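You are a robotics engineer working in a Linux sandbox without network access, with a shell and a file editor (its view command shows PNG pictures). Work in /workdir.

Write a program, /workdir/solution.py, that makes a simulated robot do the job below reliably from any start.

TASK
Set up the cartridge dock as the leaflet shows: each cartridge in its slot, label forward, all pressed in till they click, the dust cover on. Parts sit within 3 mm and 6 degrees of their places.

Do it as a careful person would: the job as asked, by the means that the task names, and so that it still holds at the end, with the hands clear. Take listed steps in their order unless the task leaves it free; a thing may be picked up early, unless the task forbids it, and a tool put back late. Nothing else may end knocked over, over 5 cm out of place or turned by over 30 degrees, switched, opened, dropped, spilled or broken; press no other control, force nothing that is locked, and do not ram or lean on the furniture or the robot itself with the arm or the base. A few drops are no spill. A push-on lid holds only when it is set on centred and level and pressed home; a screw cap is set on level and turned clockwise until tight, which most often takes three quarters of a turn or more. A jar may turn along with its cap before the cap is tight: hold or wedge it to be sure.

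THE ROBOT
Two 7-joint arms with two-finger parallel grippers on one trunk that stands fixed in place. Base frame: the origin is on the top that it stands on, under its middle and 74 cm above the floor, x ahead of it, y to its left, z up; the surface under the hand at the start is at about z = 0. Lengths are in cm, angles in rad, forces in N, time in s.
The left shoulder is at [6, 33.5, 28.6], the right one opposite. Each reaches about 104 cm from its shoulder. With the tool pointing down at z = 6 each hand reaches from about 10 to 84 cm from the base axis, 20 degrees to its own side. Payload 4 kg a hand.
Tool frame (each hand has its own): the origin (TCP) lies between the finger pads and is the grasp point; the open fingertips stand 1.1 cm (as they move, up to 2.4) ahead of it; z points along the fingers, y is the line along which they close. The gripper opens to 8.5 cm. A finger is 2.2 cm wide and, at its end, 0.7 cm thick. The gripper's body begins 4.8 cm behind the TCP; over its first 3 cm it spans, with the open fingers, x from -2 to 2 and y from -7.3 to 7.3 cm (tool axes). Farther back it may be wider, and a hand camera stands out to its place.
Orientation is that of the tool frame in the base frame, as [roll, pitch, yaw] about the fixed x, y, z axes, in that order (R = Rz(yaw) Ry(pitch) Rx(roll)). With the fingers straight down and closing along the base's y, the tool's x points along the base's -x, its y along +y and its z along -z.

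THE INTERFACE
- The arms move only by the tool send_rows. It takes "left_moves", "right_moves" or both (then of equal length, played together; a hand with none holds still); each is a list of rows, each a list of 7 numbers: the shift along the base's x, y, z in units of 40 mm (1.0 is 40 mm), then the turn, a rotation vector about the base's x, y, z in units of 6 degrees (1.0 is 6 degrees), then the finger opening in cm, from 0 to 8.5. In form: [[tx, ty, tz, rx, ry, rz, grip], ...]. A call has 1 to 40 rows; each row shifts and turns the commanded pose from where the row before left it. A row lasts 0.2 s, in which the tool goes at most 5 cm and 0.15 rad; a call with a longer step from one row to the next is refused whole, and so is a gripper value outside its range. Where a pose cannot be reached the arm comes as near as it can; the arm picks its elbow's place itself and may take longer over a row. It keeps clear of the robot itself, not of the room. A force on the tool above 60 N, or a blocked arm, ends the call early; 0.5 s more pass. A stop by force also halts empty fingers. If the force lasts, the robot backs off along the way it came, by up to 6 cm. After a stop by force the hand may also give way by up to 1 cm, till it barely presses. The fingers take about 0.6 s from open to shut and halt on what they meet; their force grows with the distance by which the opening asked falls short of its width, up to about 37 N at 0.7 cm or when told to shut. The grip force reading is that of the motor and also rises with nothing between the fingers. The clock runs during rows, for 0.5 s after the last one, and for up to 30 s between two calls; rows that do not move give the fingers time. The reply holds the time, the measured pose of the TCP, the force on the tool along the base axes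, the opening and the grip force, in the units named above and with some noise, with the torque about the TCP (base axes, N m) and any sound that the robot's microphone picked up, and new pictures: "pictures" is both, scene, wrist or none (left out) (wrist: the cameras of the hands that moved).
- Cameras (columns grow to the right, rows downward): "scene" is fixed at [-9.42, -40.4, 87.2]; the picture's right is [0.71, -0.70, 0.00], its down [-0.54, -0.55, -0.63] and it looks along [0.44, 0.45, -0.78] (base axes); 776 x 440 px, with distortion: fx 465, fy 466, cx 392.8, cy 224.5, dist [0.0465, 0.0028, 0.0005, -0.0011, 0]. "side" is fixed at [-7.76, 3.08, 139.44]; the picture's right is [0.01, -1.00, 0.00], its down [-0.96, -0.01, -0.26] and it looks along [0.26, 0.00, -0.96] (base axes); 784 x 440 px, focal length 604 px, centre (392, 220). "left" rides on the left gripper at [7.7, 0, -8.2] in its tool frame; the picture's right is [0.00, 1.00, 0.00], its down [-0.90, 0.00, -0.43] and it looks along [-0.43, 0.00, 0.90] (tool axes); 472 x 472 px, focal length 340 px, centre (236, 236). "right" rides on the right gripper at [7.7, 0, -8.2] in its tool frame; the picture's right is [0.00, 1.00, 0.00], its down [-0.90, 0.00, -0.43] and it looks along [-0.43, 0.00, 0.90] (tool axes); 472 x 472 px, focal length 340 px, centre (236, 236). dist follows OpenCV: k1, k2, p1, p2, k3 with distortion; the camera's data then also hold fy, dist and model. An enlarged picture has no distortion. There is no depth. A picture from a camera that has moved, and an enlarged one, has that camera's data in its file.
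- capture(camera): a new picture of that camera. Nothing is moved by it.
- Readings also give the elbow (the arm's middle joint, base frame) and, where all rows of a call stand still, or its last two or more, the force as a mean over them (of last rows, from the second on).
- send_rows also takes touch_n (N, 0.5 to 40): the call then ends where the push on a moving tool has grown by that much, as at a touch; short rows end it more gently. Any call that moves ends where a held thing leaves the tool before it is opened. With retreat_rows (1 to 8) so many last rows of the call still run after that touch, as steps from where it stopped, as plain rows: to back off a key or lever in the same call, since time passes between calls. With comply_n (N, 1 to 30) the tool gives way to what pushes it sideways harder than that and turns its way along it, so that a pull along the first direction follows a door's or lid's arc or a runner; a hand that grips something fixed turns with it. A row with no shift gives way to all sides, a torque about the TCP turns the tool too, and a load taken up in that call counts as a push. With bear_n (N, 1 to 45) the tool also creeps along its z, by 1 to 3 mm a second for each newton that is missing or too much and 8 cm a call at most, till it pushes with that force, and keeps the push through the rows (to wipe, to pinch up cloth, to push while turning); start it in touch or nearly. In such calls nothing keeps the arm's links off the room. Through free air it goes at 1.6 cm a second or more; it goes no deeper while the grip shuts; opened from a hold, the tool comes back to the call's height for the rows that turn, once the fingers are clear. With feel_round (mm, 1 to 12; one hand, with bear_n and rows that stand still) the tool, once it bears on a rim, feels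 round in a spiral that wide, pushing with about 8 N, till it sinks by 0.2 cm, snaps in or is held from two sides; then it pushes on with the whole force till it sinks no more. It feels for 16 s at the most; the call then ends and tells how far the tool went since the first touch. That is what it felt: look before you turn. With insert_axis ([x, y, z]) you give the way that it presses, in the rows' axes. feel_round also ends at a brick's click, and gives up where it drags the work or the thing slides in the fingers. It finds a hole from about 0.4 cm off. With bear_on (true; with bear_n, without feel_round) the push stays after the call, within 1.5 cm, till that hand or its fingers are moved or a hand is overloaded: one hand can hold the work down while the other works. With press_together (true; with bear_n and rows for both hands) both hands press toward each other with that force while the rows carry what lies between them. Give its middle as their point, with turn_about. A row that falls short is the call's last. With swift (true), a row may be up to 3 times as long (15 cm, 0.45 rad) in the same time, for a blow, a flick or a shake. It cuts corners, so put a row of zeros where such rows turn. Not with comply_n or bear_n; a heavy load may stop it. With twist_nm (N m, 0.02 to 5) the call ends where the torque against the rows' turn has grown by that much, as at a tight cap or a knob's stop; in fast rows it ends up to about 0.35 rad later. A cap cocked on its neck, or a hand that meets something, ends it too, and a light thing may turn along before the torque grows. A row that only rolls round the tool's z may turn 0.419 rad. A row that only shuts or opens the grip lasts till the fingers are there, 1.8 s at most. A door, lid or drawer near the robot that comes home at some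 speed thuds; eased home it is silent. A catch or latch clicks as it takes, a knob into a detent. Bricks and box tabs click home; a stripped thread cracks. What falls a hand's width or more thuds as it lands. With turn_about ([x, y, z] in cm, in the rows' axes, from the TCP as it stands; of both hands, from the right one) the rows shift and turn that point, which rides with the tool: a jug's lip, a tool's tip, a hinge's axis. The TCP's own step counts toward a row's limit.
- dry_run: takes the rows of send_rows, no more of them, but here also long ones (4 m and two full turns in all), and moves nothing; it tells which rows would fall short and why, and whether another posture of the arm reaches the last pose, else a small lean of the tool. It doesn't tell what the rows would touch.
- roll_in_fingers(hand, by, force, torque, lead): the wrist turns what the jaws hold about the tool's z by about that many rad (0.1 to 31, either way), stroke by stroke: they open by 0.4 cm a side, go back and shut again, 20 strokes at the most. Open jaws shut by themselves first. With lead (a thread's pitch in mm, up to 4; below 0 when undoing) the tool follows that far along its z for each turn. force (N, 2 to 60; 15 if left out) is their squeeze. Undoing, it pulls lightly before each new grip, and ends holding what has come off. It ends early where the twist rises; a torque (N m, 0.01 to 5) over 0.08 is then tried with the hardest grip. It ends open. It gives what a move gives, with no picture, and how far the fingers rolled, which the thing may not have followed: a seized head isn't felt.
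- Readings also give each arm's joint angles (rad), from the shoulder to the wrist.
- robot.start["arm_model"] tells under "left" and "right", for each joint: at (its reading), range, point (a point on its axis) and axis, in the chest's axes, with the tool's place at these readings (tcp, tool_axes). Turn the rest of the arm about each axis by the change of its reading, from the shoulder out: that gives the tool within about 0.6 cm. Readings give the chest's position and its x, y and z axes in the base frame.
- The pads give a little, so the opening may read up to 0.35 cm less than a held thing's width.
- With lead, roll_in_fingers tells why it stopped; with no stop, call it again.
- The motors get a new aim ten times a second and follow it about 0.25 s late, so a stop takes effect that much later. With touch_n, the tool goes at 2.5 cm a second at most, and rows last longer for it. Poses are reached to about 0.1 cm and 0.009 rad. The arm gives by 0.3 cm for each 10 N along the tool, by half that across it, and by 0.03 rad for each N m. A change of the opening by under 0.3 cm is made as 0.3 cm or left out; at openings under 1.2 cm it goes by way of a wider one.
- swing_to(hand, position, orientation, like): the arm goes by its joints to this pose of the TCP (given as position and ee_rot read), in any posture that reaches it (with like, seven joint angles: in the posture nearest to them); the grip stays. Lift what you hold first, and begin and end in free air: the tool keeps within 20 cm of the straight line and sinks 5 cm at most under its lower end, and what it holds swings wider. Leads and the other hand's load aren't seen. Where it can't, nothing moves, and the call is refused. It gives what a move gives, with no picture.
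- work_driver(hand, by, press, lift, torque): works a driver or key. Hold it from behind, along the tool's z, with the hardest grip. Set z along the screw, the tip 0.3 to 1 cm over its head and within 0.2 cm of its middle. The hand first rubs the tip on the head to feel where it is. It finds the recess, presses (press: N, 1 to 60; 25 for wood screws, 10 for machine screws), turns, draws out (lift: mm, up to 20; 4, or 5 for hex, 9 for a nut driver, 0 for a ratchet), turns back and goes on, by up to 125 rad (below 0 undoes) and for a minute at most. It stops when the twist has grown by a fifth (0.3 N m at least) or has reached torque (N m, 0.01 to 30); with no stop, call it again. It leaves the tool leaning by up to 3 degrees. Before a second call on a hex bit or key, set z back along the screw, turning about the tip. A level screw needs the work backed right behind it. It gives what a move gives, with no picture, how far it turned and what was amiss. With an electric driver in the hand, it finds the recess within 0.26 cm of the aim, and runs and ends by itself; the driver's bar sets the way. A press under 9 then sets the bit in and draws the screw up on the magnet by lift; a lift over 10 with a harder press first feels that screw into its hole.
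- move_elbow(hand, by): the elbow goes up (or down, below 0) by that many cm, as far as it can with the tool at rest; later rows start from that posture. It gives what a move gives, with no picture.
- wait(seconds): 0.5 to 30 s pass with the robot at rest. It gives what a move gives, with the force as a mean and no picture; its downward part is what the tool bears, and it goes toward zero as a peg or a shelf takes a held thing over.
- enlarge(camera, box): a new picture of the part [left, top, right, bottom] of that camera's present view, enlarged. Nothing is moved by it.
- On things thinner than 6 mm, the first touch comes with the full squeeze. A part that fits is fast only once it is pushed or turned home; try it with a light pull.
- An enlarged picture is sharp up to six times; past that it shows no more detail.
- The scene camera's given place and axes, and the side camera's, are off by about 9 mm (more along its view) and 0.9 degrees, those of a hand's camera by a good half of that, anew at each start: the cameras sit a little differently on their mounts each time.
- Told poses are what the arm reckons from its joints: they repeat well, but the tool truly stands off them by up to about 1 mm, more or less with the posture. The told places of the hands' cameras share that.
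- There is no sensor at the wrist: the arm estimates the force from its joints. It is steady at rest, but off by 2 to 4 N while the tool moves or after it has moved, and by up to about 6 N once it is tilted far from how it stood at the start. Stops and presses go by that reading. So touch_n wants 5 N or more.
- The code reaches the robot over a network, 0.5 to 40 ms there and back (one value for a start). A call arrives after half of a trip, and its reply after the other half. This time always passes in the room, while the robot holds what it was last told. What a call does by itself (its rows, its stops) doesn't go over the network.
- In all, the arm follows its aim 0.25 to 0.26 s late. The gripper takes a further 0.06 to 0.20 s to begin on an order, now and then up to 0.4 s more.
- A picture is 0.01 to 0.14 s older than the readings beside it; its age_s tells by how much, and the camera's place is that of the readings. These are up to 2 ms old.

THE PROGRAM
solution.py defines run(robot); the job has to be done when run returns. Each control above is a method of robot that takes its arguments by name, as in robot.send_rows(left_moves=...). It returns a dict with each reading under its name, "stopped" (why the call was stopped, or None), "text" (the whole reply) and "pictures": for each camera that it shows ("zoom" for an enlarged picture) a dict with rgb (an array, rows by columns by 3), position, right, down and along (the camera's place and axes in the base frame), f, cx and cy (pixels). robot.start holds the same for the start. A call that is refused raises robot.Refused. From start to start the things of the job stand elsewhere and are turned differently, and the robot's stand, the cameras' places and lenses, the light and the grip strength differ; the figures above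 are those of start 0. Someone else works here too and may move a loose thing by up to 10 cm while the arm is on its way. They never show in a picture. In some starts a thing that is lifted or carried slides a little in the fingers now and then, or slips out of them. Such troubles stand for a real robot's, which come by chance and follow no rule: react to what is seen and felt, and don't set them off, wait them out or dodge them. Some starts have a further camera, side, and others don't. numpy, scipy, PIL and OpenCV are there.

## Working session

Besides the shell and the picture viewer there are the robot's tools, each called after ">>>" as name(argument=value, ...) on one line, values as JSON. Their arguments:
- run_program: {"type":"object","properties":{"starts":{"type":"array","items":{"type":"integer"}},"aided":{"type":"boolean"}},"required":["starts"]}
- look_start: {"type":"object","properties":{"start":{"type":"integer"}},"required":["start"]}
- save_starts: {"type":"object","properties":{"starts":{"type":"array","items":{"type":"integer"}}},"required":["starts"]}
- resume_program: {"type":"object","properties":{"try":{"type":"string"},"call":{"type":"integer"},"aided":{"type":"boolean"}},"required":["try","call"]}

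Start 0 reads:
time_s: 0.0
left_position: [44.08, 13.08, 26.96]
left_ee_rot: [3.141, 0.0, -3.14]
left_contact_force: [0.0, 0.0, 0.0]
left_moment: [0.0, 0.0, 0.0]
left_finger_gap: 8.53
left_grip_force: 0.1
left_joint angles: [0.054, 0.389, -0.609, 1.574, 0.23, 1.251, 2.442]
left_elbow: [21.6, 32.79, 67.58]
right_position: [47.46, -26.39, 32.21]
right_ee_rot: [3.14, 0.0, 3.141]
right_contact_force: [0.0, 0.0, 0.0]
right_moment: [0.0, 0.0, 0.0]
right_finger_gap: 8.53
right_grip_force: 0.0
right_joint angles: [-0.571, 0.485, -1.148, 1.47, 0.44, 1.47, 2.564]
right_elbow: [21.59, -44.1, 66.1]
chest position: [-0.01, -0.0, 28.59]
chest axes: [[1.0, 0.0004, 0.0], [-0.0004, 1.0, 0.0], [0.0, 0.0, 1.0]]
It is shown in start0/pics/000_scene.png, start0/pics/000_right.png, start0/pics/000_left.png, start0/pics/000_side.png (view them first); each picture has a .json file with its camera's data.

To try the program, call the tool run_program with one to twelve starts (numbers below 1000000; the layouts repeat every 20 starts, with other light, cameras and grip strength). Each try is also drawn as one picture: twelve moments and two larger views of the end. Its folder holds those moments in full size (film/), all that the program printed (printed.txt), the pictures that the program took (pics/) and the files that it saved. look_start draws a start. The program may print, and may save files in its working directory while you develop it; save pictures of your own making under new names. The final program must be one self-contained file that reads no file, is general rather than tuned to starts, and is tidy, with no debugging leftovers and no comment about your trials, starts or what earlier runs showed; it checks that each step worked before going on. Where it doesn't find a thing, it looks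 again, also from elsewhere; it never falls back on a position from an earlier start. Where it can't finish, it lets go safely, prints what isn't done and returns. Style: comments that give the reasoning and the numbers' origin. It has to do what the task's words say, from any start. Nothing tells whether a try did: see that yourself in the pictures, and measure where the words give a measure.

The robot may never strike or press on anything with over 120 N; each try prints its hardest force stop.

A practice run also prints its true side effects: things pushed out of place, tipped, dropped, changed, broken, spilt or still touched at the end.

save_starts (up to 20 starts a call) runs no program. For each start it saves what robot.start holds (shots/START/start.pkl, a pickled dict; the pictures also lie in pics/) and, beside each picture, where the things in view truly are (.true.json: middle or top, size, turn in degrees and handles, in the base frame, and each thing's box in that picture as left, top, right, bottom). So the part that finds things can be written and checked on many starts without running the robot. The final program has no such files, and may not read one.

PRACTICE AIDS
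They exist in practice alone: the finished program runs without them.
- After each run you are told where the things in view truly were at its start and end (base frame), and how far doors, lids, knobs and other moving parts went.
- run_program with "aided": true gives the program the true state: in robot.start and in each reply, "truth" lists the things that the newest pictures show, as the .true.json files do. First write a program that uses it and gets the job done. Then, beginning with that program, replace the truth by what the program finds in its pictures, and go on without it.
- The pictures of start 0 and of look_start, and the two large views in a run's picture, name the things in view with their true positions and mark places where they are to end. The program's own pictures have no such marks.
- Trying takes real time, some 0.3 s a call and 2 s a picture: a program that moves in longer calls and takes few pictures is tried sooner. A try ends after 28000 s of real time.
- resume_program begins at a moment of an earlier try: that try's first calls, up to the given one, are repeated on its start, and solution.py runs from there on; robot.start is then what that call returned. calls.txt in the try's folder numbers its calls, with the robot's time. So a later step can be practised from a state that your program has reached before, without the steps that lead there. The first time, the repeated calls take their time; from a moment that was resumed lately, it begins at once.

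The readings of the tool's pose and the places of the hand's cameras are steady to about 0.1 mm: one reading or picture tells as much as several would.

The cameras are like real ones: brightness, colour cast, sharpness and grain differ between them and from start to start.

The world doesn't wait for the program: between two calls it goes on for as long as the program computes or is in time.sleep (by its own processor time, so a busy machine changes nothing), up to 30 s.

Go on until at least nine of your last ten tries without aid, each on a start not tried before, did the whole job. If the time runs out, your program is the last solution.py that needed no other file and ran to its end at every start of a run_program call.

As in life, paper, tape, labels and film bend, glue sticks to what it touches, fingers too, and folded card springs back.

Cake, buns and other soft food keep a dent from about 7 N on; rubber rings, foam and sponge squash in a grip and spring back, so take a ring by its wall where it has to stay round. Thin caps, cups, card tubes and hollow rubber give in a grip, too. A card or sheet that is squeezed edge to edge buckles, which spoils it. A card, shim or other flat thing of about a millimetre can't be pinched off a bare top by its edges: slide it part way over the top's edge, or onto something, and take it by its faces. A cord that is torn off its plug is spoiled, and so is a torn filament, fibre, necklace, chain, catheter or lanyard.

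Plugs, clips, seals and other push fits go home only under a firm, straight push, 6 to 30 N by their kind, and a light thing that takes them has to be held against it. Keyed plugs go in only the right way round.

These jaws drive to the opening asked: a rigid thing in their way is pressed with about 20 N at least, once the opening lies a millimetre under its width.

```bash
cd /workdir; ls -laR . | head -50; cat start0/pics/*.json
```

```text
.:
total 16
drwxr-xr-x  4 agent agent 4096 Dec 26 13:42 .
drwxr-xr-x 22 root  root  4096 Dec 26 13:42 ..
drwxr-xr-x  2 agent agent 4096 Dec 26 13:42 pics
drwxr-xr-x  3 agent agent 4096 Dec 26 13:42 start0

./pics:
total 8
drwxr-xr-x 2 agent agent 4096 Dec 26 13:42 .
drwxr-xr-x 4 agent agent 4096 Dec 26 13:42 ..

./start0:
total 12
drwxr-xr-x 3 agent agent 4096 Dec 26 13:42 .
drwxr-xr-x 4 agent agent 4096 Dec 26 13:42 ..
drwxr-xr-x 2 agent agent 4096 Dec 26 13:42 pics

./start0/pics:
total 1596
drwxr-xr-x 2 agent agent   4096 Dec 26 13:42 .
drwxr-xr-x 3 agent agent   4096 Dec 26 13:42 ..
-rw-r--r-- 1 agent agent    185 Jan  1  1970 000_left.json
-rw-r--r-- 1 agent agent 362748 Jan  1  1970 000_left.png
-rw-r--r-- 1 agent agent    195 Jan  1  1970 000_right.json
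-rw-r--r-- 1 agent agent 271845 Jan  1  1970 000_right.png
-rw-r--r-- 1 agent agent    269 Jan  1  1970 000_scene.json
-rw-r--r-- 1 agent agent 505509 Jan  1  1970 000_scene.png
-rw-r--r-- 1 agent agent    193 Jan  1  1970 000_side.json
-rw-r--r-- 1 agent agent 462469 Jan  1  1970 000_side.png
{"position": [36.42, 12.97, 35.15], "right": [0.0009, 1.0, -0.0018], "down": [0.9028, 0.0, 0.43], "along": [0.43, -0.002, -0.9028], "f": 340.2, "cx": 236.0, "cy": 236.0, "age_s": 0.082}{"position": [39.83, -26.36, 40.37], "right": [0.0009, 1.0, -0.0003], "down": [0.9032, -0.0006, 0.4292], "along": [0.4292, -0.0007, -0.9032], "f": 340.2, "cx": 236.0, "cy": 236.0, "age_s": 0.093}{"position": [-9.42, -40.4, 87.2], "right": [0.713, -0.7012, 0.0], "down": [-0.5448, -0.554, -0.6295], "along": [0.4414, 0.4488, -0.777], "f": 465.0, "cx": 392.8, "cy": 224.5, "fy": 466.0, "dist": [0.0465, 0.0028, 0.0005, -0.0011, 0], "model": "radial", "age_s": 0.085}{"position": [-7.76, 3.08, 139.44], "right": [0.0119, -0.9999, 0.0], "down": [-0.9644, -0.0115, -0.264], "along": [0.264, 0.0031, -0.9645], "f": 604.4, "cx": 392.0, "cy": 220.0, "age_s": 0.103}
```

View /workdir/start0/pics/000_scene.png

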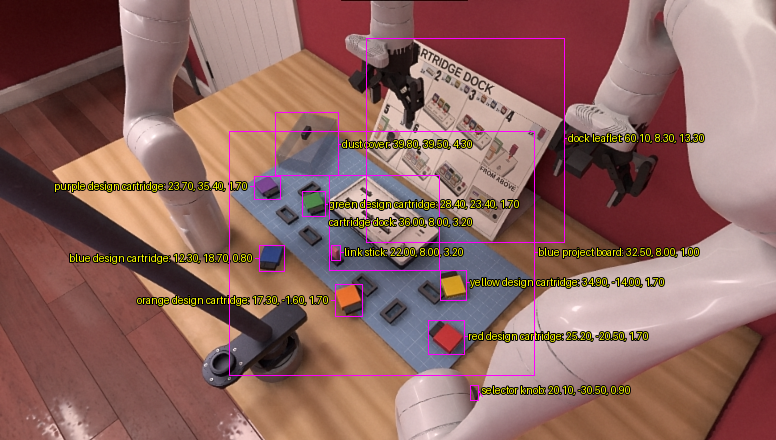

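View /workdir/start0/pics/000_right.png

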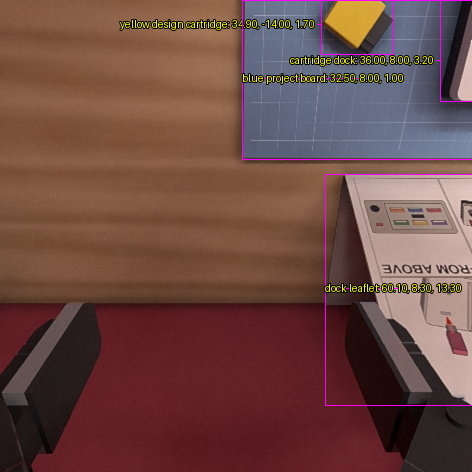

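View /workdir/start0/pics/000_left.png

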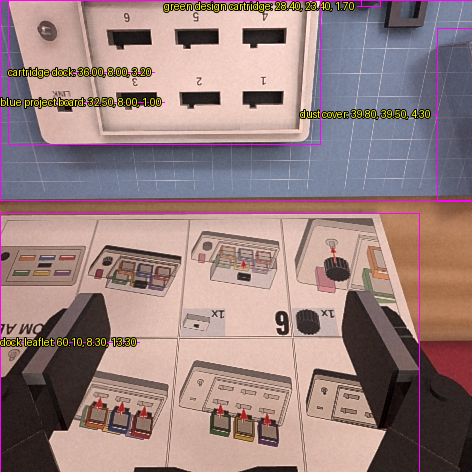

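View /workdir/start0/pics/000_side.png

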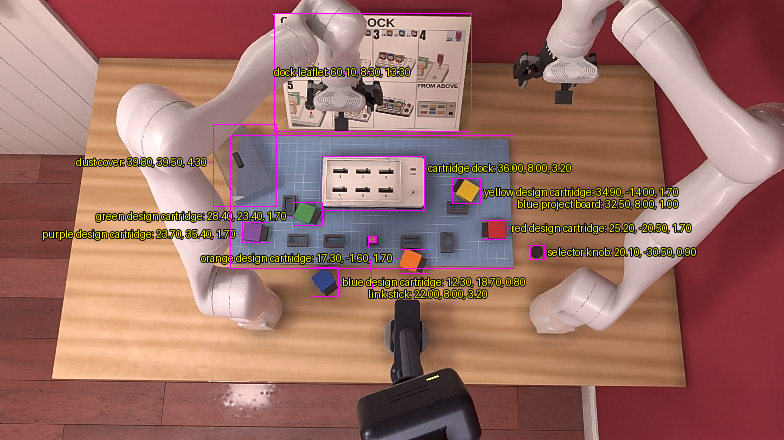

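>>> save_starts(starts=[0,1,2,3,4,5,6,7,8,9,10,11,12,13,14,15,16,17,18,19])

```text
shots/0: start.pkl, pics/000_scene.true.json, pics/000_right.true.json, pics/000_left.true.json, pics/000_side.true.json
shots/1: start.pkl, pics/000_scene.true.json, pics/000_right.true.json, pics/000_left.true.json, pics/000_side.true.json
shots/2: start.pkl, pics/000_scene.true.json, pics/000_right.true.json, pics/000_left.true.json, pics/000_side.true.json
shots/3: start.pkl, pics/000_scene.true.json, pics/000_right.true.json, pics/000_left.true.json, pics/000_side.true.json
shots/4: start.pkl, pics/000_scene.true.json, pics/000_right.true.json, pics/000_left.true.json, pics/000_side.true.json
shots/5: start.pkl, pics/000_scene.true.json, pics/000_right.true.json, pics/000_left.true.json, pics/000_side.true.json
shots/6: start.pkl, pics/000_scene.true.json, pics/000_right.true.json, pics/000_left.true.json, pics/000_side.true.json
shots/7: start.pkl, pics/000_scene.true.json, pics/000_right.true.json, pics/000_left.true.json, pics/000_side.true.json
shots/8: start.pkl, pics/000_scene.true.json, pics/000_right.true.json, pics/000_left.true.json, pics/000_side.true.json
shots/9: start.pkl, pics/000_scene.true.json, pics/000_right.true.json, pics/000_left.true.json, pics/000_side.true.json
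shots/10: start.pkl, pics/000_scene.true.json, pics/000_right.true.json, pics/000_left.true.json, pics/000_side.true.json
shots/11: start.pkl, pics/000_scene.true.json, pics/000_right.true.json, pics/000_left.true.json, pics/000_side.true.json
shots/12: start.pkl, pics/000_scene.true.json, pics/000_right.true.json, pics/000_left.true.json, pics/000_side.true.json
shots/13: start.pkl, pics/000_scene.true.json, pics/000_right.true.json, pics/000_left.true.json, pics/000_side.true.json
shots/14: start.pkl, pics/000_scene.true.json, pics/000_right.true.json, pics/000_left.true.json, pics/000_side.true.json
shots/15: start.pkl, pics/000_scene.true.json, pics/000_right.true.json, pics/000_left.true.json, pics/000_side.true.json
shots/16: start.pkl, pics/000_scene.true.json, pics/000_right.true.json, pics/000_left.true.json, pics/000_side.true.json
shots/17: start.pkl, pics/000_scene.true.json, pics/000_right.true.json, pics/000_left.true.json, pics/000_side.true.json
shots/18: start.pkl, pics/000_scene.true.json, pics/000_right.true.json, pics/000_left.true.json, pics/000_side.true.json
shots/19: start.pkl, pics/000_scene.true.json, pics/000_right.true.json, pics/000_left.true.json, pics/000_side.true.json
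```

```bash
cd /workdir; ls shots/0 shots/0/*; nproc; free -g; python3 -V; python3 -c "import cv2,scipy,numpy;print(cv2.__version__,scipy.__version__,numpy.__version__)"; pip list 2>/dev/null | head -50
```

```text
shots/0/start.pkl

shots/0:
pics
start.pkl

shots/0/pics:
000_left.json
000_left.png
000_left.true.json
000_right.json
000_right.png
000_right.true.json
000_scene.json
000_scene.png
000_scene.true.json
000_side.json
000_side.png
000_side.true.json
2
               total        used        free      shared  buff/cache   available
Mem:               3           0           3           0           0           3
Swap:              0           0           0
Python 3.13.15
4.12.0 1.16.1 2.3.5
```

```bash
cd /workdir; cat shots/0/pics/000_side.true.json; echo; python3 -c "
import pickle
d=pickle.load(open('shots/0/start.pkl','rb'))
for k,v in d.items():
    if k=='pictures':
        for c,p in v.items(): print(c,{a:(b if a!='rgb' else b.shape) for a,b in p.items()})
    else: print(k,repr(v))
"
```

```text
{"time_s": 0.0, "things": [{"name": "dust cover", "centre": [39.8, 39.5, 4.3], "size": [17.0, 9.6, 6.8], "yaw": -153.0, "tilt": 0, "foot_top_z": [0.9, 7.7], "box": [213, 124, 276, 206]}, {"name": "purple design cartridge", "centre": [23.7, 35.4, 1.7], "size": [4.2, 1.6, 5.6], "yaw": 174.0, "tilt": 90, "foot_top_z": [0.9, 2.5], "box": [242, 222, 269, 242]}, {"name": "yellow design cartridge", "centre": [34.9, -14.0, 1.7], "size": [4.2, 1.6, 5.6], "yaw": -32.0, "tilt": 90, "foot_top_z": [0.9, 2.5], "box": [452, 178, 480, 203]}, {"name": "green design cartridge", "centre": [28.4, 23.4, 1.7], "size": [4.2, 1.6, 5.6], "yaw": 159.0, "tilt": 90, "foot_top_z": [0.9, 2.5], "box": [293, 202, 322, 225]}, {"name": "red design cartridge", "centre": [25.2, -20.5, 1.7], "size":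 [4.2, 1.6, 5.6], "yaw": 2.0, "tilt": 90, "foot_top_z": [0.9, 2.5], "box": [481, 220, 507, 239]}, {"name": "blue design cartridge", "centre": [12.3, 18.7, 0.8], "size": [4.2, 1.6, 5.6], "yaw": 128.0, "tilt": 90, "foot_top_z": [0.0, 1.6], "box": [311, 267, 338, 296]}, {"name": "orange design cartridge", "centre": [17.3, -1.6, 1.7], "size": [4.2, 1.6, 5.6], "yaw": 158.0, "tilt": 90, "foot_top_z": [0.9, 2.5], "box": [399, 249, 427, 273]}, {"name": "link stick", "centre": [22.0, 8.0, 3.2], "size": [1.8, 0.9, 4.6], "yaw": -90.0, "tilt": 0, "foot_top_z": [0.9, 5.5], "box": [368, 236, 376, 242]}, {"name": "selector knob", "centre": [20.1, -30.5, 0.9], "size": [2.8, 2.8, 1.8], "yaw": -14.0, "tilt": 0, "foot_top_z": [0.0, 1.8], "box": [530, 245, 544, 259]}, {"name": "dock leaflet", "centre": [60.1, 8.3, 13.3], "size": [42.0, 19.3, 26.5], "yaw": -90.0, "tilt": 0, "foot_top_z": [0.0, 26.5], "box": [274, 13, 471, 131]}, {"name": "cartridge dock", "centre": [36.0, 8.0, 3.2], "size": [24.0, 12.0, 4.6], "yaw": -90.0, "tilt": 0, "foot_top_z": [0.9, 5.5], "box": [321, 156, 424, 210]}, {"name": "blue project board", "centre": [32.5, 8.0, 1.0], "size": [66.0, 32.0, 2.0], "yaw": -90.0, "tilt": 0, "foot_top_z": [0.0, 2.0], "box": [230, 135, 513, 268]}]}
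stopped None
text 'time_s: 0.0\nleft_position: [44.08, 13.08, 26.96]\nleft_ee_rot: [3.141, 0.0, -3.14]\nleft_contact_force: [0.0, 0.0, 0.0]\nleft_moment: [0.0, 0.0, 0.0]\nleft_finger_gap: 8.53\nleft_grip_force: 0.1\nleft_joint angles: [0.054, 0.389, -0.609, 1.574, 0.23, 1.251, 2.442]\nleft_elbow: [21.6, 32.79, 67.58]\nright_position: [47.46, -26.39, 32.21]\nright_ee_rot: [3.14, 0.0, 3.141]\nright_contact_force: [0.0, 0.0, 0.0]\nright_moment: [0.0, 0.0, 0.0]\nright_finger_gap: 8.53\nright_grip_force: 0.0\nright_joint angles: [-0.571, 0.485, -1.148, 1.47, 0.44, 1.47, 2.564]\nright_elbow: [21.59, -44.1, 66.1]\nchest position: [-0.01, -0.0, 28.59]\nchest axes: [[1.0, 0.0004, 0.0], [-0.0004, 1.0, 0.0], [0.0, 0.0, 1.0]]'
time_s 0.0
left_position [44.08, 13.08, 26.96]
left_ee_rot [3.141, 0.0, -3.14]
left_contact_force [0.0, 0.0, 0.0]
left_moment [0.0, 0.0, 0.0]
left_finger_gap 8.53
left_grip_force 0.1
left_joint angles [0.054, 0.389, -0.609, 1.574, 0.23, 1.251, 2.442]
left_elbow [21.6, 32.79, 67.58]
right_position [47.46, -26.39, 32.21]
right_ee_rot [3.14, 0.0, 3.141]
right_contact_force [0.0, 0.0, 0.0]
right_moment [0.0, 0.0, 0.0]
right_finger_gap 8.53
right_grip_force 0.0
right_joint angles [-0.571, 0.485, -1.148, 1.47, 0.44, 1.47, 2.564]
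right_elbow [21.59, -44.1, 66.1]
chest position [-0.01, -0.0, 28.59]
chest axes [[1.0, 0.0004, 0.0], [-0.0004, 1.0, 0.0], [0.0, 0.0, 1.0]]
scene {'position': array([ -9.42, -40.4 ,  87.2 ]), 'right': array([ 0.713 , -0.7012,  0.    ]), 'down': array([-0.5448, -0.554 , -0.6295]), 'along': array([ 0.4414,  0.4488, -0.777 ]), 'f': 465.0, 'cx': 392.8, 'cy': 224.5, 'fy': 466.0, 'dist': array([ 0.0465,  0.0028,  0.0005, -0.0011,  0.    ]), 'model': 'radial', 'age_s': 0.085, 'rgb': (440, 776, 3)}
right {'position': array([ 39.83, -26.36,  40.37]), 'right': array([ 9.e-04,  1.e+00, -3.e-04]), 'down': array([ 9.032e-01, -6.000e-04,  4.292e-01]), 'along': array([ 4.292e-01, -7.000e-04, -9.032e-01]), 'f': 340.2, 'cx': 236.0, 'cy': 236.0, 'age_s': 0.093, 'rgb': (472, 472, 3)}
left {'position': array([36.42, 12.97, 35.15]), 'right': array([ 9.0e-04,  1.0e+00, -1.8e-03]), 'down': array([0.9028, 0.    , 0.43  ]), 'along': array([ 0.43  , -0.002 , -0.9028]), 'f': 340.2, 'cx': 236.0, 'cy': 236.0, 'age_s': 0.082, 'rgb': (472, 472, 3)}
side {'position': array([ -7.76,   3.08, 139.44]), 'right': array([ 0.0119, -0.9999,  0.    ]), 'down': array([-0.9644, -0.0115, -0.264 ]), 'along': array([ 0.264 ,  0.0031, -0.9645]), 'f': 604.4, 'cx': 392.0, 'cy': 220.0, 'age_s': 0.103, 'rgb': (440, 784, 3)}
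arm_model {'left': {'at': [0.05358, 0.38956, -0.6086, 1.57376, 0.23073, 1.25088, 2.44119], 'range': [[-3.05433, 3.05433], [-2.19911, 2.19911], [-3.05433, 3.05433], [0.03491, 2.53073], [-3.05433, 3.05433], [-2.04204, 2.04204], [-3.05433, 3.05433]], 'point': [[6.0, 33.0, -12.83], [6.03, 33.54, 0.0], [14.04, 33.74, 19.46], [21.66, 32.81, 39.06], [36.43, 19.56, 32.65], [44.11, 13.07, 29.32], [44.1, 13.05, 12.58]], 'axis': [[0.0, 0.0, -1.0], [0.0536, 0.9986, 0.0], [0.3793, -0.0204, 0.9251], [0.5721, 0.7909, -0.2172], [0.7261, -0.6115, -0.3143], [0.6442, 0.7649, 0.0], [0.0001, -0.0001, -1.0]], 'slides': [False, False, False, False, False, False, False], 'tcp': [44.1, 13.05, -1.63], 'tool_axes': [[-1.0, -0.0005, -0.0001], [-0.0005, 1.0, -0.0001], [0.0001, -0.0001, -1.0]]}, 'right': {'at': [-0.57002, 0.48503, -1.14755, 1.46974, 0.43965, 1.46904, 2.56441], 'range': [[-3.05433, 3.05433], [-2.19911, 2.19911], [-3.05433, 3.05433], [0.03491, 2.53073], [-3.05433, 3.05433], [-2.04204, 2.04204], [-3.05433, 3.05433]], 'point': [[6.0, -33.0, -12.83], [5.71, -33.45, 0.0], [13.62, -39.28, 18.61], [21.59, -44.08, 37.5], [38.67, -32.26, 35.66], [47.49, -26.49, 34.59], [47.47, -26.45, 17.84]], 'axis': [[0.0, 0.0, 1.0], [0.5397, 0.8419, 0.0], [-0.3925, 0.2516, -0.8846], [-0.4574, 0.781, 0.4251], [-0.8335, -0.5432, 0.1012], [-0.5459, 0.8379, 0.0018], [0.0007, -0.0017, 1.0]], 'slides': [False, False, False, False, False, False, False], 'tcp': [47.46, -26.42, 3.64], 'tool_axes': [[-1.0, -0.0003, 0.0007], [-0.0003, 1.0, 0.0017], [-0.0007, 0.0017, -1.0]]}}
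```

```bash
cd /workdir; mkdir -p tmp; python3 -c "
import cv2,numpy as np
for k in range(0,20,6):
    ims=[cv2.imread(f'shots/{i}/pics/000_side.png') for i in range(k,min(20,k+6))]
    print([i.shape for i in ims])
    ims=[cv2.resize(i,(784,440)) for i in ims]
    while len(ims)<6: ims.append(ims[0]*0)
    cv2.imwrite(f'tmp/side{k}.png',np.vstack([np.hstack(ims[j:j+2]) for j in (0,2,4)]))
    ims=[cv2.imread(f'shots/{i}/pics/000_scene.png') for i in range(k,min(20,k+6))]
    print([i.shape for i in ims])
    ims=[cv2.resize(i,(784,440)) for i in ims]
    while len(ims)<6: ims.append(ims[0]*0)
    cv2.imwrite(f'tmp/scene{k}.png',np.vstack([np.hstack(ims[j:j+2]) for j in (0,2,4)]))
"
```

```text
[(440, 784, 3), (440, 784, 3), (440, 784, 3), (440, 784, 3), (440, 784, 3), (440, 784, 3)]
[(440, 776, 3), (440, 776, 3), (440, 776, 3), (440, 776, 3), (440, 776, 3), (440, 776, 3)]
[(440, 784, 3), (440, 784, 3), (440, 784, 3), (440, 784, 3), (440, 784, 3), (440, 784, 3)]
[(440, 776, 3), (440, 776, 3), (440, 776, 3), (440, 776, 3), (440, 776, 3), (440, 776, 3)]
[(440, 784, 3), (440, 784, 3), (440, 784, 3), (440, 784, 3), (440, 784, 3), (440, 784, 3)]
[(440, 776, 3), (440, 776, 3), (440, 776, 3), (440, 776, 3), (440, 776, 3), (440, 776, 3)]
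[(440, 784, 3), (440, 784, 3)]
[(440, 776, 3), (440, 776, 3)]
```

View /workdir/tmp/side0.png

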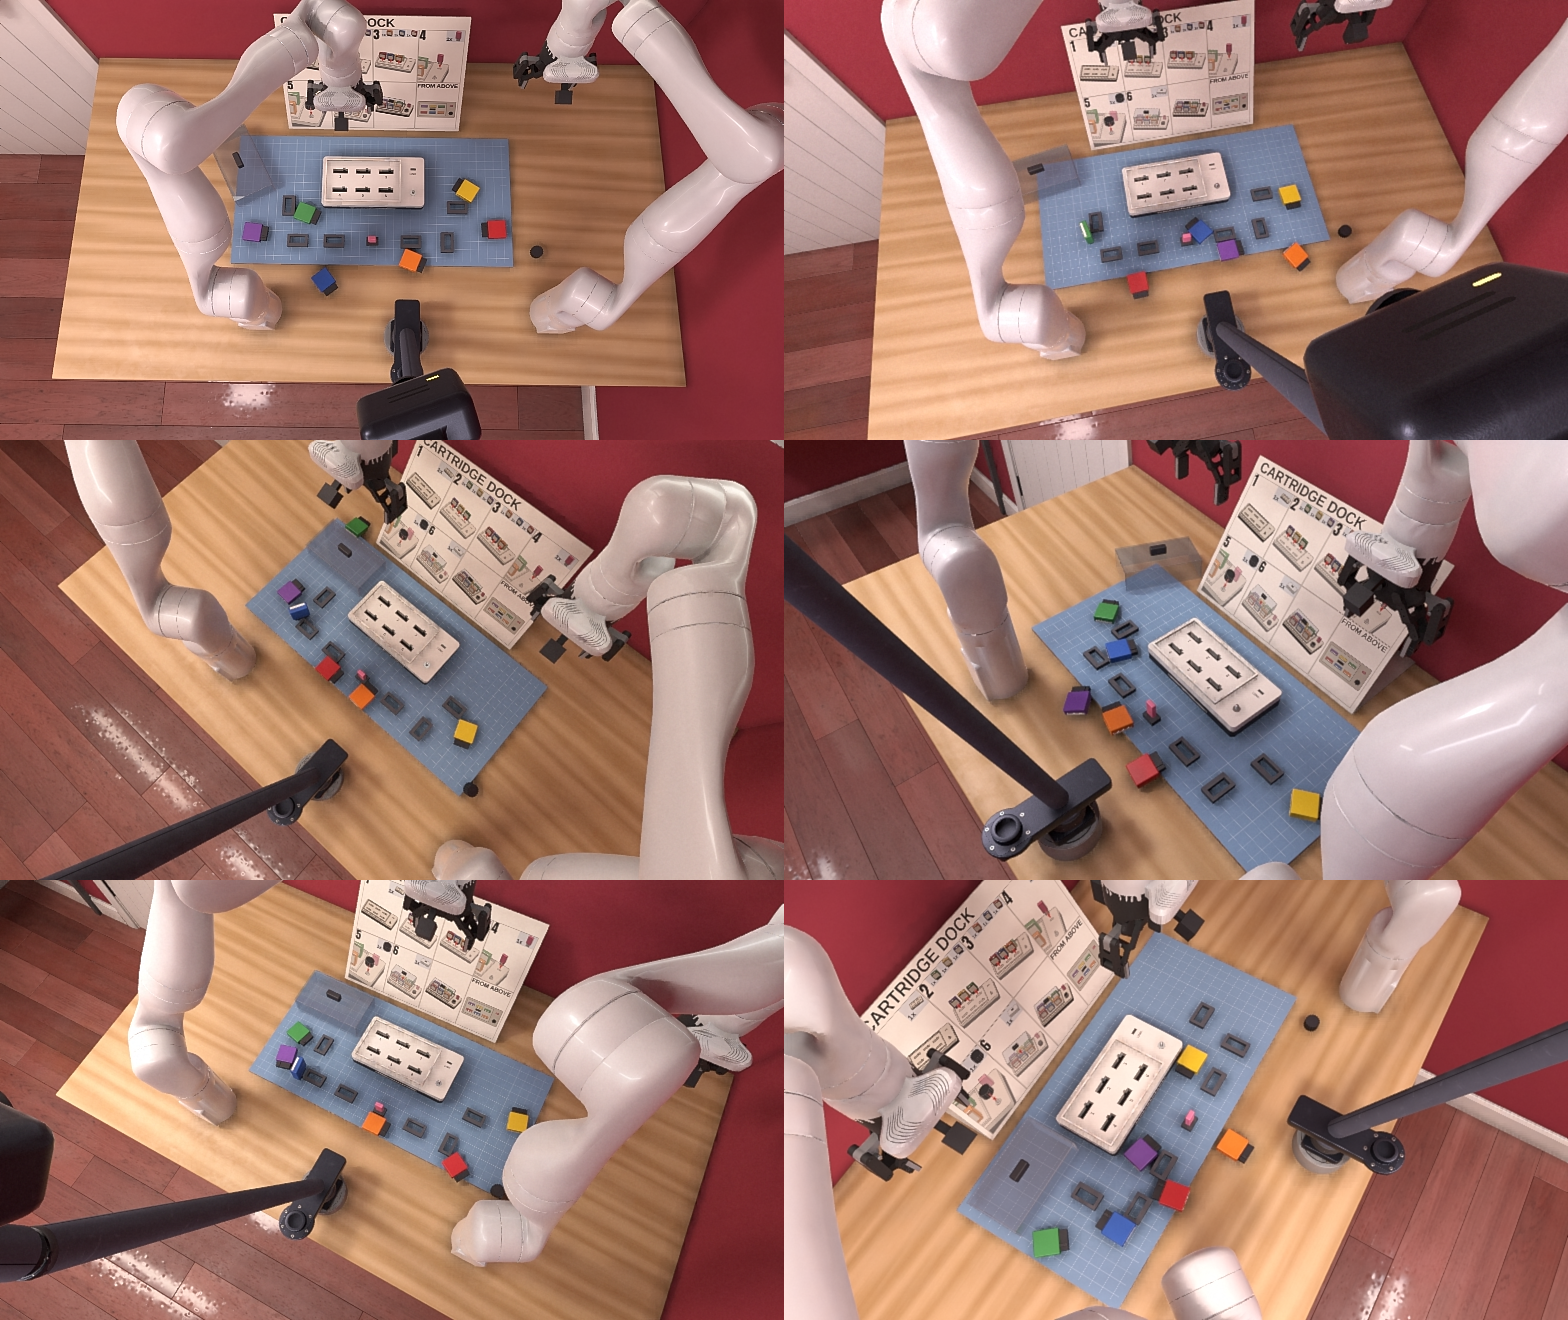

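View /workdir/tmp/scene0.png

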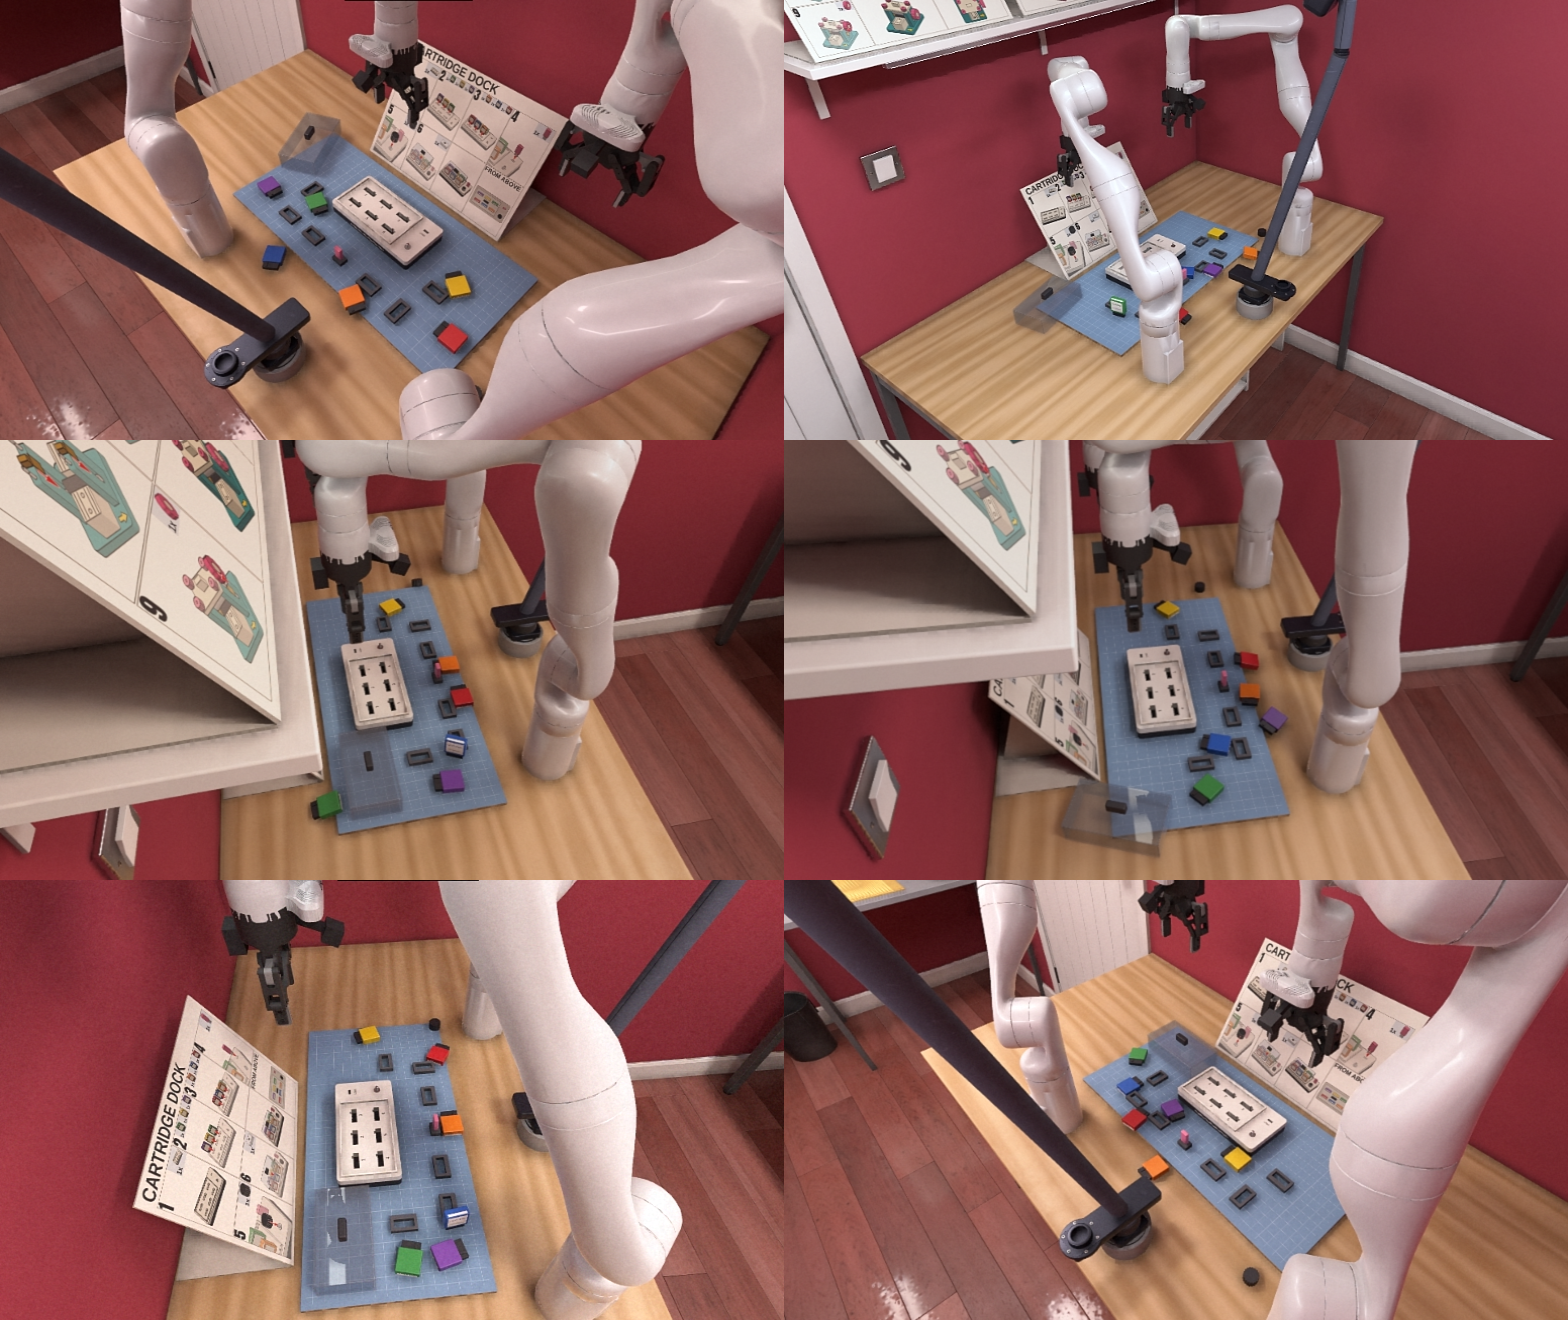

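```bash
cd /workdir; python3 -c "
import json,glob,pickle
for s in range(20):
    T={}
    for f in glob.glob(f'shots/{s}/pics/*.true.json'):
        for t in json.load(open(f))['things']: T[t['name']]=t
    d=pickle.load(open(f'shots/{s}/start.pkl','rb'))
    print(s,d['left_position'],d['right_position'],d['chest position'],d['chest axes'][0], d['pictures']['scene']['position'])
    print('   ','; '.join(f\"{n.replace(' design cartridge','')} {t['centre']} {t['yaw']:.0f}/{t['tilt']}\" for n,t in sorted(T.items())))
"
```

```text
0 [44.08, 13.08, 26.96] [47.46, -26.39, 32.21] [-0.01, -0.0, 28.59] [1.0, 0.0004, 0.0] [ -9.42 -40.4   87.2 ]
    blue [12.3, 18.7, 0.8] 128/90; blue project board [32.5, 8.0, 1.0] -90/0; cartridge dock [36.0, 8.0, 3.2] -90/0; dock leaflet [60.1, 8.3, 13.3] -90/0; dust cover [39.8, 39.5, 4.3] -153/0; green [28.4, 23.4, 1.7] 159/90; link stick [22.0, 8.0, 3.2] -90/0; orange [17.3, -1.6, 1.7] 158/90; purple [23.7, 35.4, 1.7] 174/90; red [25.2, -20.5, 1.7] 2/90; selector knob [20.1, -30.5, 0.9] -14/0; yellow [34.9, -14.0, 1.7] -32/90
1 [53.53, 9.32, 28.71] [46.69, -27.86, 32.73] [-0.02, 0.01, 28.58] [1.0, 0.0004, 0.0] [-63.34 113.07 106.24]
    blue [24.1, -0.2, 1.7] -58/90; blue project board [32.5, 3.0, 1.0] -90/0; cartridge dock [36.0, 3.0, 3.2] -90/0; dock leaflet [60.2, 1.0, 13.3] -90/0; dust cover [44.0, 34.6, 4.3] -80/0; green [27.2, 25.0, 3.7] -167/0; link stick [22.0, 3.0, 3.2] -90/0; orange [13.7, -21.1, 1.2] 121/76; purple [18.0, -6.5, 1.7] -177/90; red [13.8, 15.5, 1.1] 93/76; selector knob [17.9, -33.9, 0.9] -131/0; yellow [28.2, -23.4, 1.7] 93/90
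2 [40.77, 21.17, 34.93] [42.56, -17.39, 36.39] [-0.0, 0.01, 28.58] [1.0, 0.0004, 0.0] [ 45.97  93.54 101.64]
    blue [23.5, 28.7, 3.7] 152/0; blue project board [32.5, 8.0, 1.0] -90/0; cartridge dock [36.0, 8.0, 3.2] -90/0; dock leaflet [59.5, 8.0, 13.3] -90/0; dust cover [41.0, 30.5, 4.3] -90/0; green [50.1, 35.1, 1.3] -88/73; link stick [22.0, 8.0, 3.2] -90/0; orange [19.3, 5.0, 1.7] -93/90; purple [26.4, 34.8, 1.7] -95/90; red [18.3, 14.5, 1.7] 180/90; selector knob [19.2, -25.8, 1.5] -141/30; yellow [27.3, -17.5, 1.7] 111/90
3 [41.63, 19.53, 34.19] [43.34, -15.28, 28.94] [-0.01, 0.01, 28.59] [1.0, 0.0004, 0.0] [46.35 98.59 96.59]
    blue [26.9, 23.9, 1.7] -111/90; blue project board [32.5, 8.0, 1.0] -90/0; cartridge dock [36.0, 8.0, 3.2] -90/0; dock leaflet [59.9, 7.9, 13.3] -89/0; dust cover [47.2, 38.7, 4.0] 158/5; green [30.8, 34.5, 1.7] -51/90; link stick [22.0, 8.0, 3.2] -90/0; orange [17.1, 11.7, 1.7] -13/90; purple [14.0, 19.3, 1.2] -45/90; red [15.1, 0.4, 1.4] -100/102; selector knob [20.6, -29.9, 0.9] 102/0; yellow [30.8, -20.8, 1.7] -142/90
4 [45.87, -3.05, 36.82] [43.04, -45.3, 32.97] [0.0, -0.0, 28.59] [1.0, 0.0004, 0.0] [35.46 53.51 81.86]
    blue [21.6, 19.1, 3.7] -172/0; blue project board [32.5, -2.0, 1.0] -90/0; cartridge dock [36.0, -2.0, 3.2] -90/0; dock leaflet [59.9, 2.5, 13.3] -89/0; dust cover [41.0, 20.5, 4.3] -90/0; green [30.2, 24.4, 1.7] 165/90; link stick [22.0, -2.0, 3.2] -90/0; orange [18.5, -3.1, 1.7] -179/90; purple [23.3, 24.3, 1.7] 105/90; red [18.0, -23.3, 1.7] 150/90; selector knob [17.5, -33.3, 1.8] 83/0; yellow [34.5, -31.1, 1.7] -76/90
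5 [43.03, 33.21, 32.18] [37.42, -3.44, 27.96] [0.0, 0.0, 28.57] [1.0, 0.0, 0.0] [-15.64 -34.05  78.46]
    blue [23.7, 30.0, 1.7] -91/90; blue project board [32.5, 8.0, 1.0] -90/0; cartridge dock [36.0, 8.0, 3.2] -90/0; dock leaflet [60.1, 6.9, 13.3] -91/0; dust cover [41.0, 30.5, 4.3] -90/0; green [31.4, 37.3, 1.7] 129/90; link stick [22.0, 8.0, 3.2] -90/0; orange [12.8, 7.8, 0.8] 86/90; purple [26.2, 16.7, 1.7] 166/90; red [18.4, 20.8, 1.7] -81/90; selector knob [11.7, -21.2, 0.9] 52/0; yellow [27.5, -2.1, 1.7] 0/90
6 [46.35, 28.36, 34.09] [50.12, -21.01, 29.92] [-0.01, 0.0, 28.57] [1.0, 0.0004, 0.0] [29.1  67.52 81.25]
    blue [27.0, 8.4, 1.7] 83/90; blue project board [32.5, 8.0, 1.0] -90/0; cartridge dock [36.0, 8.0, 3.2] -90/0; dock leaflet [59.5, 8.0, 13.3] -90/0; dust cover [34.3, 39.2, 4.3] -9/0; green [26.9, 24.3, 1.7] 39/90; link stick [22.0, 8.0, 3.2] -90/0; orange [25.2, -24.5, 1.7] 161/90; purple [15.9, 18.4, 1.6] -122/101; red [25.3, 18.7, 3.7] -95/0; selector knob [10.7, -19.2, 0.9] 16/0; yellow [38.9, -14.0, 1.7] -75/90
7 [42.22, 18.22, 29.33] [42.56, -17.45, 33.08] [0.01, -0.01, 28.58] [1.0, 0.0004, 0.0] [ 38.42  91.41 108.78]
    blue [14.8, 20.9, 1.3] 59/79; blue project board [32.5, 8.0, 1.0] -90/0; cartridge dock [36.0, 8.0, 3.2] -90/0; dock leaflet [59.5, 8.0, 13.3] -90/0; dust cover [43.0, 39.7, 4.3] 74/0; green [28.4, 31.8, 1.7] 93/90; link stick [22.0, 8.0, 3.2] -90/0; orange [24.4, 22.4, 3.7] 38/0; purple [18.7, 31.0, 1.7] -94/90; red [18.9, -16.3, 1.7] 110/90; selector knob [16.8, -26.1, 1.4] 26/24; yellow [33.8, -16.6, 1.7] 39/90
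8 [44.09, 13.27, 32.97] [47.01, -27.18, 34.94] [0.02, -0.01, 28.58] [1.0, 0.0004, 0.0] [43.81 74.77 64.55]
    blue [20.3, 26.1, 1.7] 119/90; blue project board [32.5, 3.0, 1.0] -90/0; cartridge dock [36.0, 3.0, 3.2] -90/0; dock leaflet [59.5, 3.0, 13.3] -90/0; dust cover [40.0, 30.5, 4.3] -81/0; green [30.5, 23.0, 3.7] 0/0; link stick [22.0, 3.0, 3.2] -90/0; orange [13.2, 0.9, 0.8] -175/90; purple [20.6, -10.1, 3.7] 150/0; red [26.0, -2.5, 1.7] 176/90; selector knob [21.8, -30.9, 1.4] 146/28; yellow [26.1, -19.5, 1.7] 173/90
9 [36.05, 10.85, 35.32] [48.28, -24.99, 28.1] [0.01, 0.0, 28.58] [1.0, 0.0, 0.0] [ -3.3  -41.81  88.09]
    blue [16.3, 19.1, 1.7] -114/104; blue project board [32.5, 8.0, 1.0] -90/0; cartridge dock [36.0, 8.0, 3.2] -90/0; dock leaflet [59.5, 8.0, 13.3] -90/0; dust cover [30.6, 37.8, 4.3] -166/0; green [49.3, 36.2, 1.5] -126/76; link stick [22.0, 8.0, 3.2] -90/0; orange [12.0, -16.6, 0.8] 125/90; purple [14.9, 7.1, 1.3] 134/81; red [18.3, -4.9, 1.7] 0/90; selector knob [18.3, -25.8, 1.5] 2/31; yellow [29.8, -18.3, 1.7] 162/90
10 [43.32, 15.49, 30.45] [42.74, -16.97, 32.27] [-0.0, 0.0, 28.59] [1.0, 0.0004, 0.0] [41.84 67.24 70.11]
    blue [15.2, 33.7, 1.4] 28/84; blue project board [32.5, 8.0, 1.0] -90/0; cartridge dock [36.0, 8.0, 3.2] -90/0; dock leaflet [59.5, 8.0, 13.3] -90/0; dust cover [41.0, 30.5, 4.3] -90/0; green [29.3, 35.9, 1.7] -10/90; link stick [22.0, 8.0, 3.2] -90/0; orange [22.6, 4.3, 1.7] 89/90; purple [14.0, -4.6, 1.2] 13/88; red [15.6, -9.9, 1.5] -76/103; selector knob [14.1, -28.6, 0.9] 159/0; yellow [30.6, -17.4, 1.7] 105/90
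11 [42.37, 17.86, 31.7] [48.21, -25.2, 32.61] [0.02, 0.01, 28.56] [1.0, 0.0004, 0.0] [  0.75 -47.96  85.93]
    blue [16.3, 5.8, 1.7] 86/90; blue project board [32.5, 8.0, 1.0] -90/0; cartridge dock [36.0, 8.0, 3.2] -90/0; dock leaflet [60.0, 20.5, 13.3] -90/0; dust cover [41.0, 30.5, 4.3] -90/0; green [31.4, 37.1, 1.7] 138/90; link stick [22.0, 8.0, 3.2] -90/0; orange [20.3, -13.7, 1.7] -104/90; purple [17.9, 27.9, 1.7] -168/90; red [15.5, -1.3, 1.5] -144/97; selector knob [19.4, -20.7, 1.8] 25/0; yellow [28.1, -7.3, 1.7] -103/90
12 [44.05, 13.16, 32.28] [42.87, -33.49, 32.66] [0.01, -0.01, 28.59] [1.0, 0.0004, 0.0] [30.76 71.85 75.5 ]
    blue [12.7, 23.9, 0.8] -87/90; blue project board [32.5, 3.0, 1.0] -90/0; cartridge dock [36.0, 3.0, 3.2] -90/0; dock leaflet [59.5, 3.0, 13.3] -90/0; dust cover [39.4, 31.9, 4.3] -88/0; green [30.0, 18.6, 1.7] 90/90; link stick [22.0, 3.0, 3.2] -90/0; orange [15.4, -8.4, 1.4] 164/86; purple [23.0, 26.1, 1.7] 58/90; red [26.7, -6.4, 1.7] -84/90; selector knob [19.8, -24.6, 1.8] -132/0; yellow [30.9, -23.8, 1.7] -58/90
13 [42.78, 16.77, 35.8] [42.59, -17.45, 31.4] [-0.0, 0.0, 28.59] [1.0, 0.0004, 0.0] [18.45 69.55 62.83]
    blue [19.4, 0.2, 1.7] 35/90; blue project board [32.5, 3.0, 1.0] -90/0; cartridge dock [36.0, 3.0, 3.2] -90/0; dock leaflet [60.1, 4.7, 13.3] -91/0; dust cover [41.0, 25.5, 4.3] -90/0; green [31.2, 28.8, 1.7] -177/90; link stick [22.0, 3.0, 3.2] -90/0; orange [25.0, -25.2, 1.7] -114/90; purple [13.8, -1.9, 1.1] 101/76; red [25.2, 28.5, 1.7] 166/90; selector knob [22.9, -33.5, 0.9] 68/0; yellow [27.6, -6.4, 1.7] -5/90
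14 [48.05, 25.36, 28.14] [43.16, -15.89, 31.0] [0.01, -0.0, 28.58] [1.0, 0.0, 0.0] [27.51 61.42 79.7 ]
    blue [16.2, 10.1, 1.7] -122/102; blue project board [32.5, 8.0, 1.0] -90/0; cartridge dock [36.0, 8.0, 3.2] -90/0; dock leaflet [60.1, 5.3, 13.3] -90/0; dust cover [41.0, 30.5, 4.3] -90/0; green [28.3, 35.4, 1.7] 44/90; link stick [22.0, 8.0, 3.2] -90/0; orange [24.0, -5.9, 3.7] -170/0; purple [16.8, 22.2, 1.7] -118/90; red [21.8, 21.0, 3.7] 137/0; selector knob [15.4, -29.4, 0.9] -111/0; yellow [34.5, -16.3, 1.7] -109/90
15 [43.97, 13.43, 30.08] [46.11, -28.81, 27.5] [0.01, 0.0, 28.59] [1.0, 0.0004, 0.0] [-11.65 -37.82  86.42]
    blue [19.9, 25.7, 1.7] -46/90; blue project board [32.5, 3.0, 1.0] -90/0; cartridge dock [36.0, 3.0, 3.2] -90/0; dock leaflet [59.5, 3.0, 13.3] -90/0; dust cover [41.0, 25.5, 4.3] -90/0; green [31.2, 27.5, 1.7] -122/90; link stick [22.0, 3.0, 3.2] -90/0; orange [25.4, -31.0, 1.4] -162/73; purple [17.5, -11.8, 1.7] 153/90; red [16.8, 15.1, 1.7] 179/90; selector knob [23.0, -24.5, 1.8] -90/0; yellow [31.0, -13.7, 3.7] 169/0
16 [45.72, 4.48, 36.76] [41.23, -35.42, 33.29] [-0.0, -0.0, 28.58] [1.0, 0.0004, 0.0] [36.68 50.01 86.34]
    blue [15.3, 22.0, 1.5] -140/97; blue project board [32.5, -2.0, 1.0] -90/0; cartridge dock [36.0, -2.0, 3.2] -90/0; dock leaflet [59.5, -2.0, 13.3] -90/0; dust cover [41.4, 23.3, 4.3] -93/0; green [30.5, 28.1, 1.7] 105/90; link stick [22.0, -2.0, 3.2] -90/0; orange [14.5, -21.7, 1.3] -65/95; purple [14.0, 16.5, 1.3] 149/85; red [18.3, 13.3, 1.7] 3/90; selector knob [21.6, -31.9, 1.8] -176/0; yellow [34.3, -31.3, 1.7] -126/90
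17 [38.79, 24.65, 35.45] [49.68, -22.11, 28.85] [-0.0, 0.01, 28.57] [1.0, 0.0, 0.0] [-20.98 -40.33  77.44]
    blue [25.5, 36.7, 1.7] 37/90; blue project board [32.5, 8.0, 1.0] -90/0; cartridge dock [36.0, 8.0, 3.2] -90/0; dock leaflet [59.5, 8.0, 13.3] -90/0; dust cover [39.9, 32.2, 4.3] 86/0; green [27.7, 24.2, 1.7] -121/90; link stick [22.0, 8.0, 3.2] -90/0; orange [25.3, -5.3, 1.7] 168/90; purple [25.6, 4.2, 1.7] 108/90; red [17.4, 20.8, 1.7] -35/90; selector knob [15.5, -24.1, 1.4] 112/26; yellow [30.3, -19.2, 1.7] -70/90
18 [41.46, 19.94, 34.5] [43.11, -15.88, 31.84] [-0.0, 0.01, 28.57] [1.0, 0.0, 0.0] [-13.25 -29.02  82.33]
    blue [19.3, 33.3, 1.7] 77/90; blue project board [32.5, 8.0, 1.0] -90/0; cartridge dock [36.0, 8.0, 3.2] -90/0; dock leaflet [59.7, 10.4, 13.3] -90/0; dust cover [41.0, 30.5, 4.3] -90/0; green [26.9, 32.5, 1.7] 23/90; link stick [22.0, 8.0, 3.2] -90/0; orange [24.8, -5.9, 1.7] -99/90; purple [14.4, -7.2, 1.2] -73/98; red [19.3, 3.5, 1.7] -81/90; selector knob [17.1, -23.0, 1.8] 89/0; yellow [35.8, -18.6, 1.7] -93/90
19 [45.42, 29.87, 36.32] [53.64, -8.71, 27.96] [-0.0, 0.0, 28.58] [1.0, 0.0004, 0.0] [49.85 78.54 66.4 ]
    blue [14.9, 27.4, 1.3] -178/90; blue project board [32.5, 8.0, 1.0] -90/0; cartridge dock [36.0, 8.0, 3.2] -90/0; dock leaflet [59.5, 8.0, 13.3] -90/0; dust cover [46.3, 39.2, 4.1] -93/4; green [30.8, 34.8, 1.7] -6/90; link stick [22.0, 8.0, 3.2] -90/0; orange [19.9, 14.6, 3.7] -58/0; purple [17.5, -16.0, 1.7] -119/90; red [18.0, 21.5, 1.7] 129/90; selector knob [15.6, -25.1, 1.4] 34/27; yellow [33.1, -20.8, 1.7] -124/90
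```

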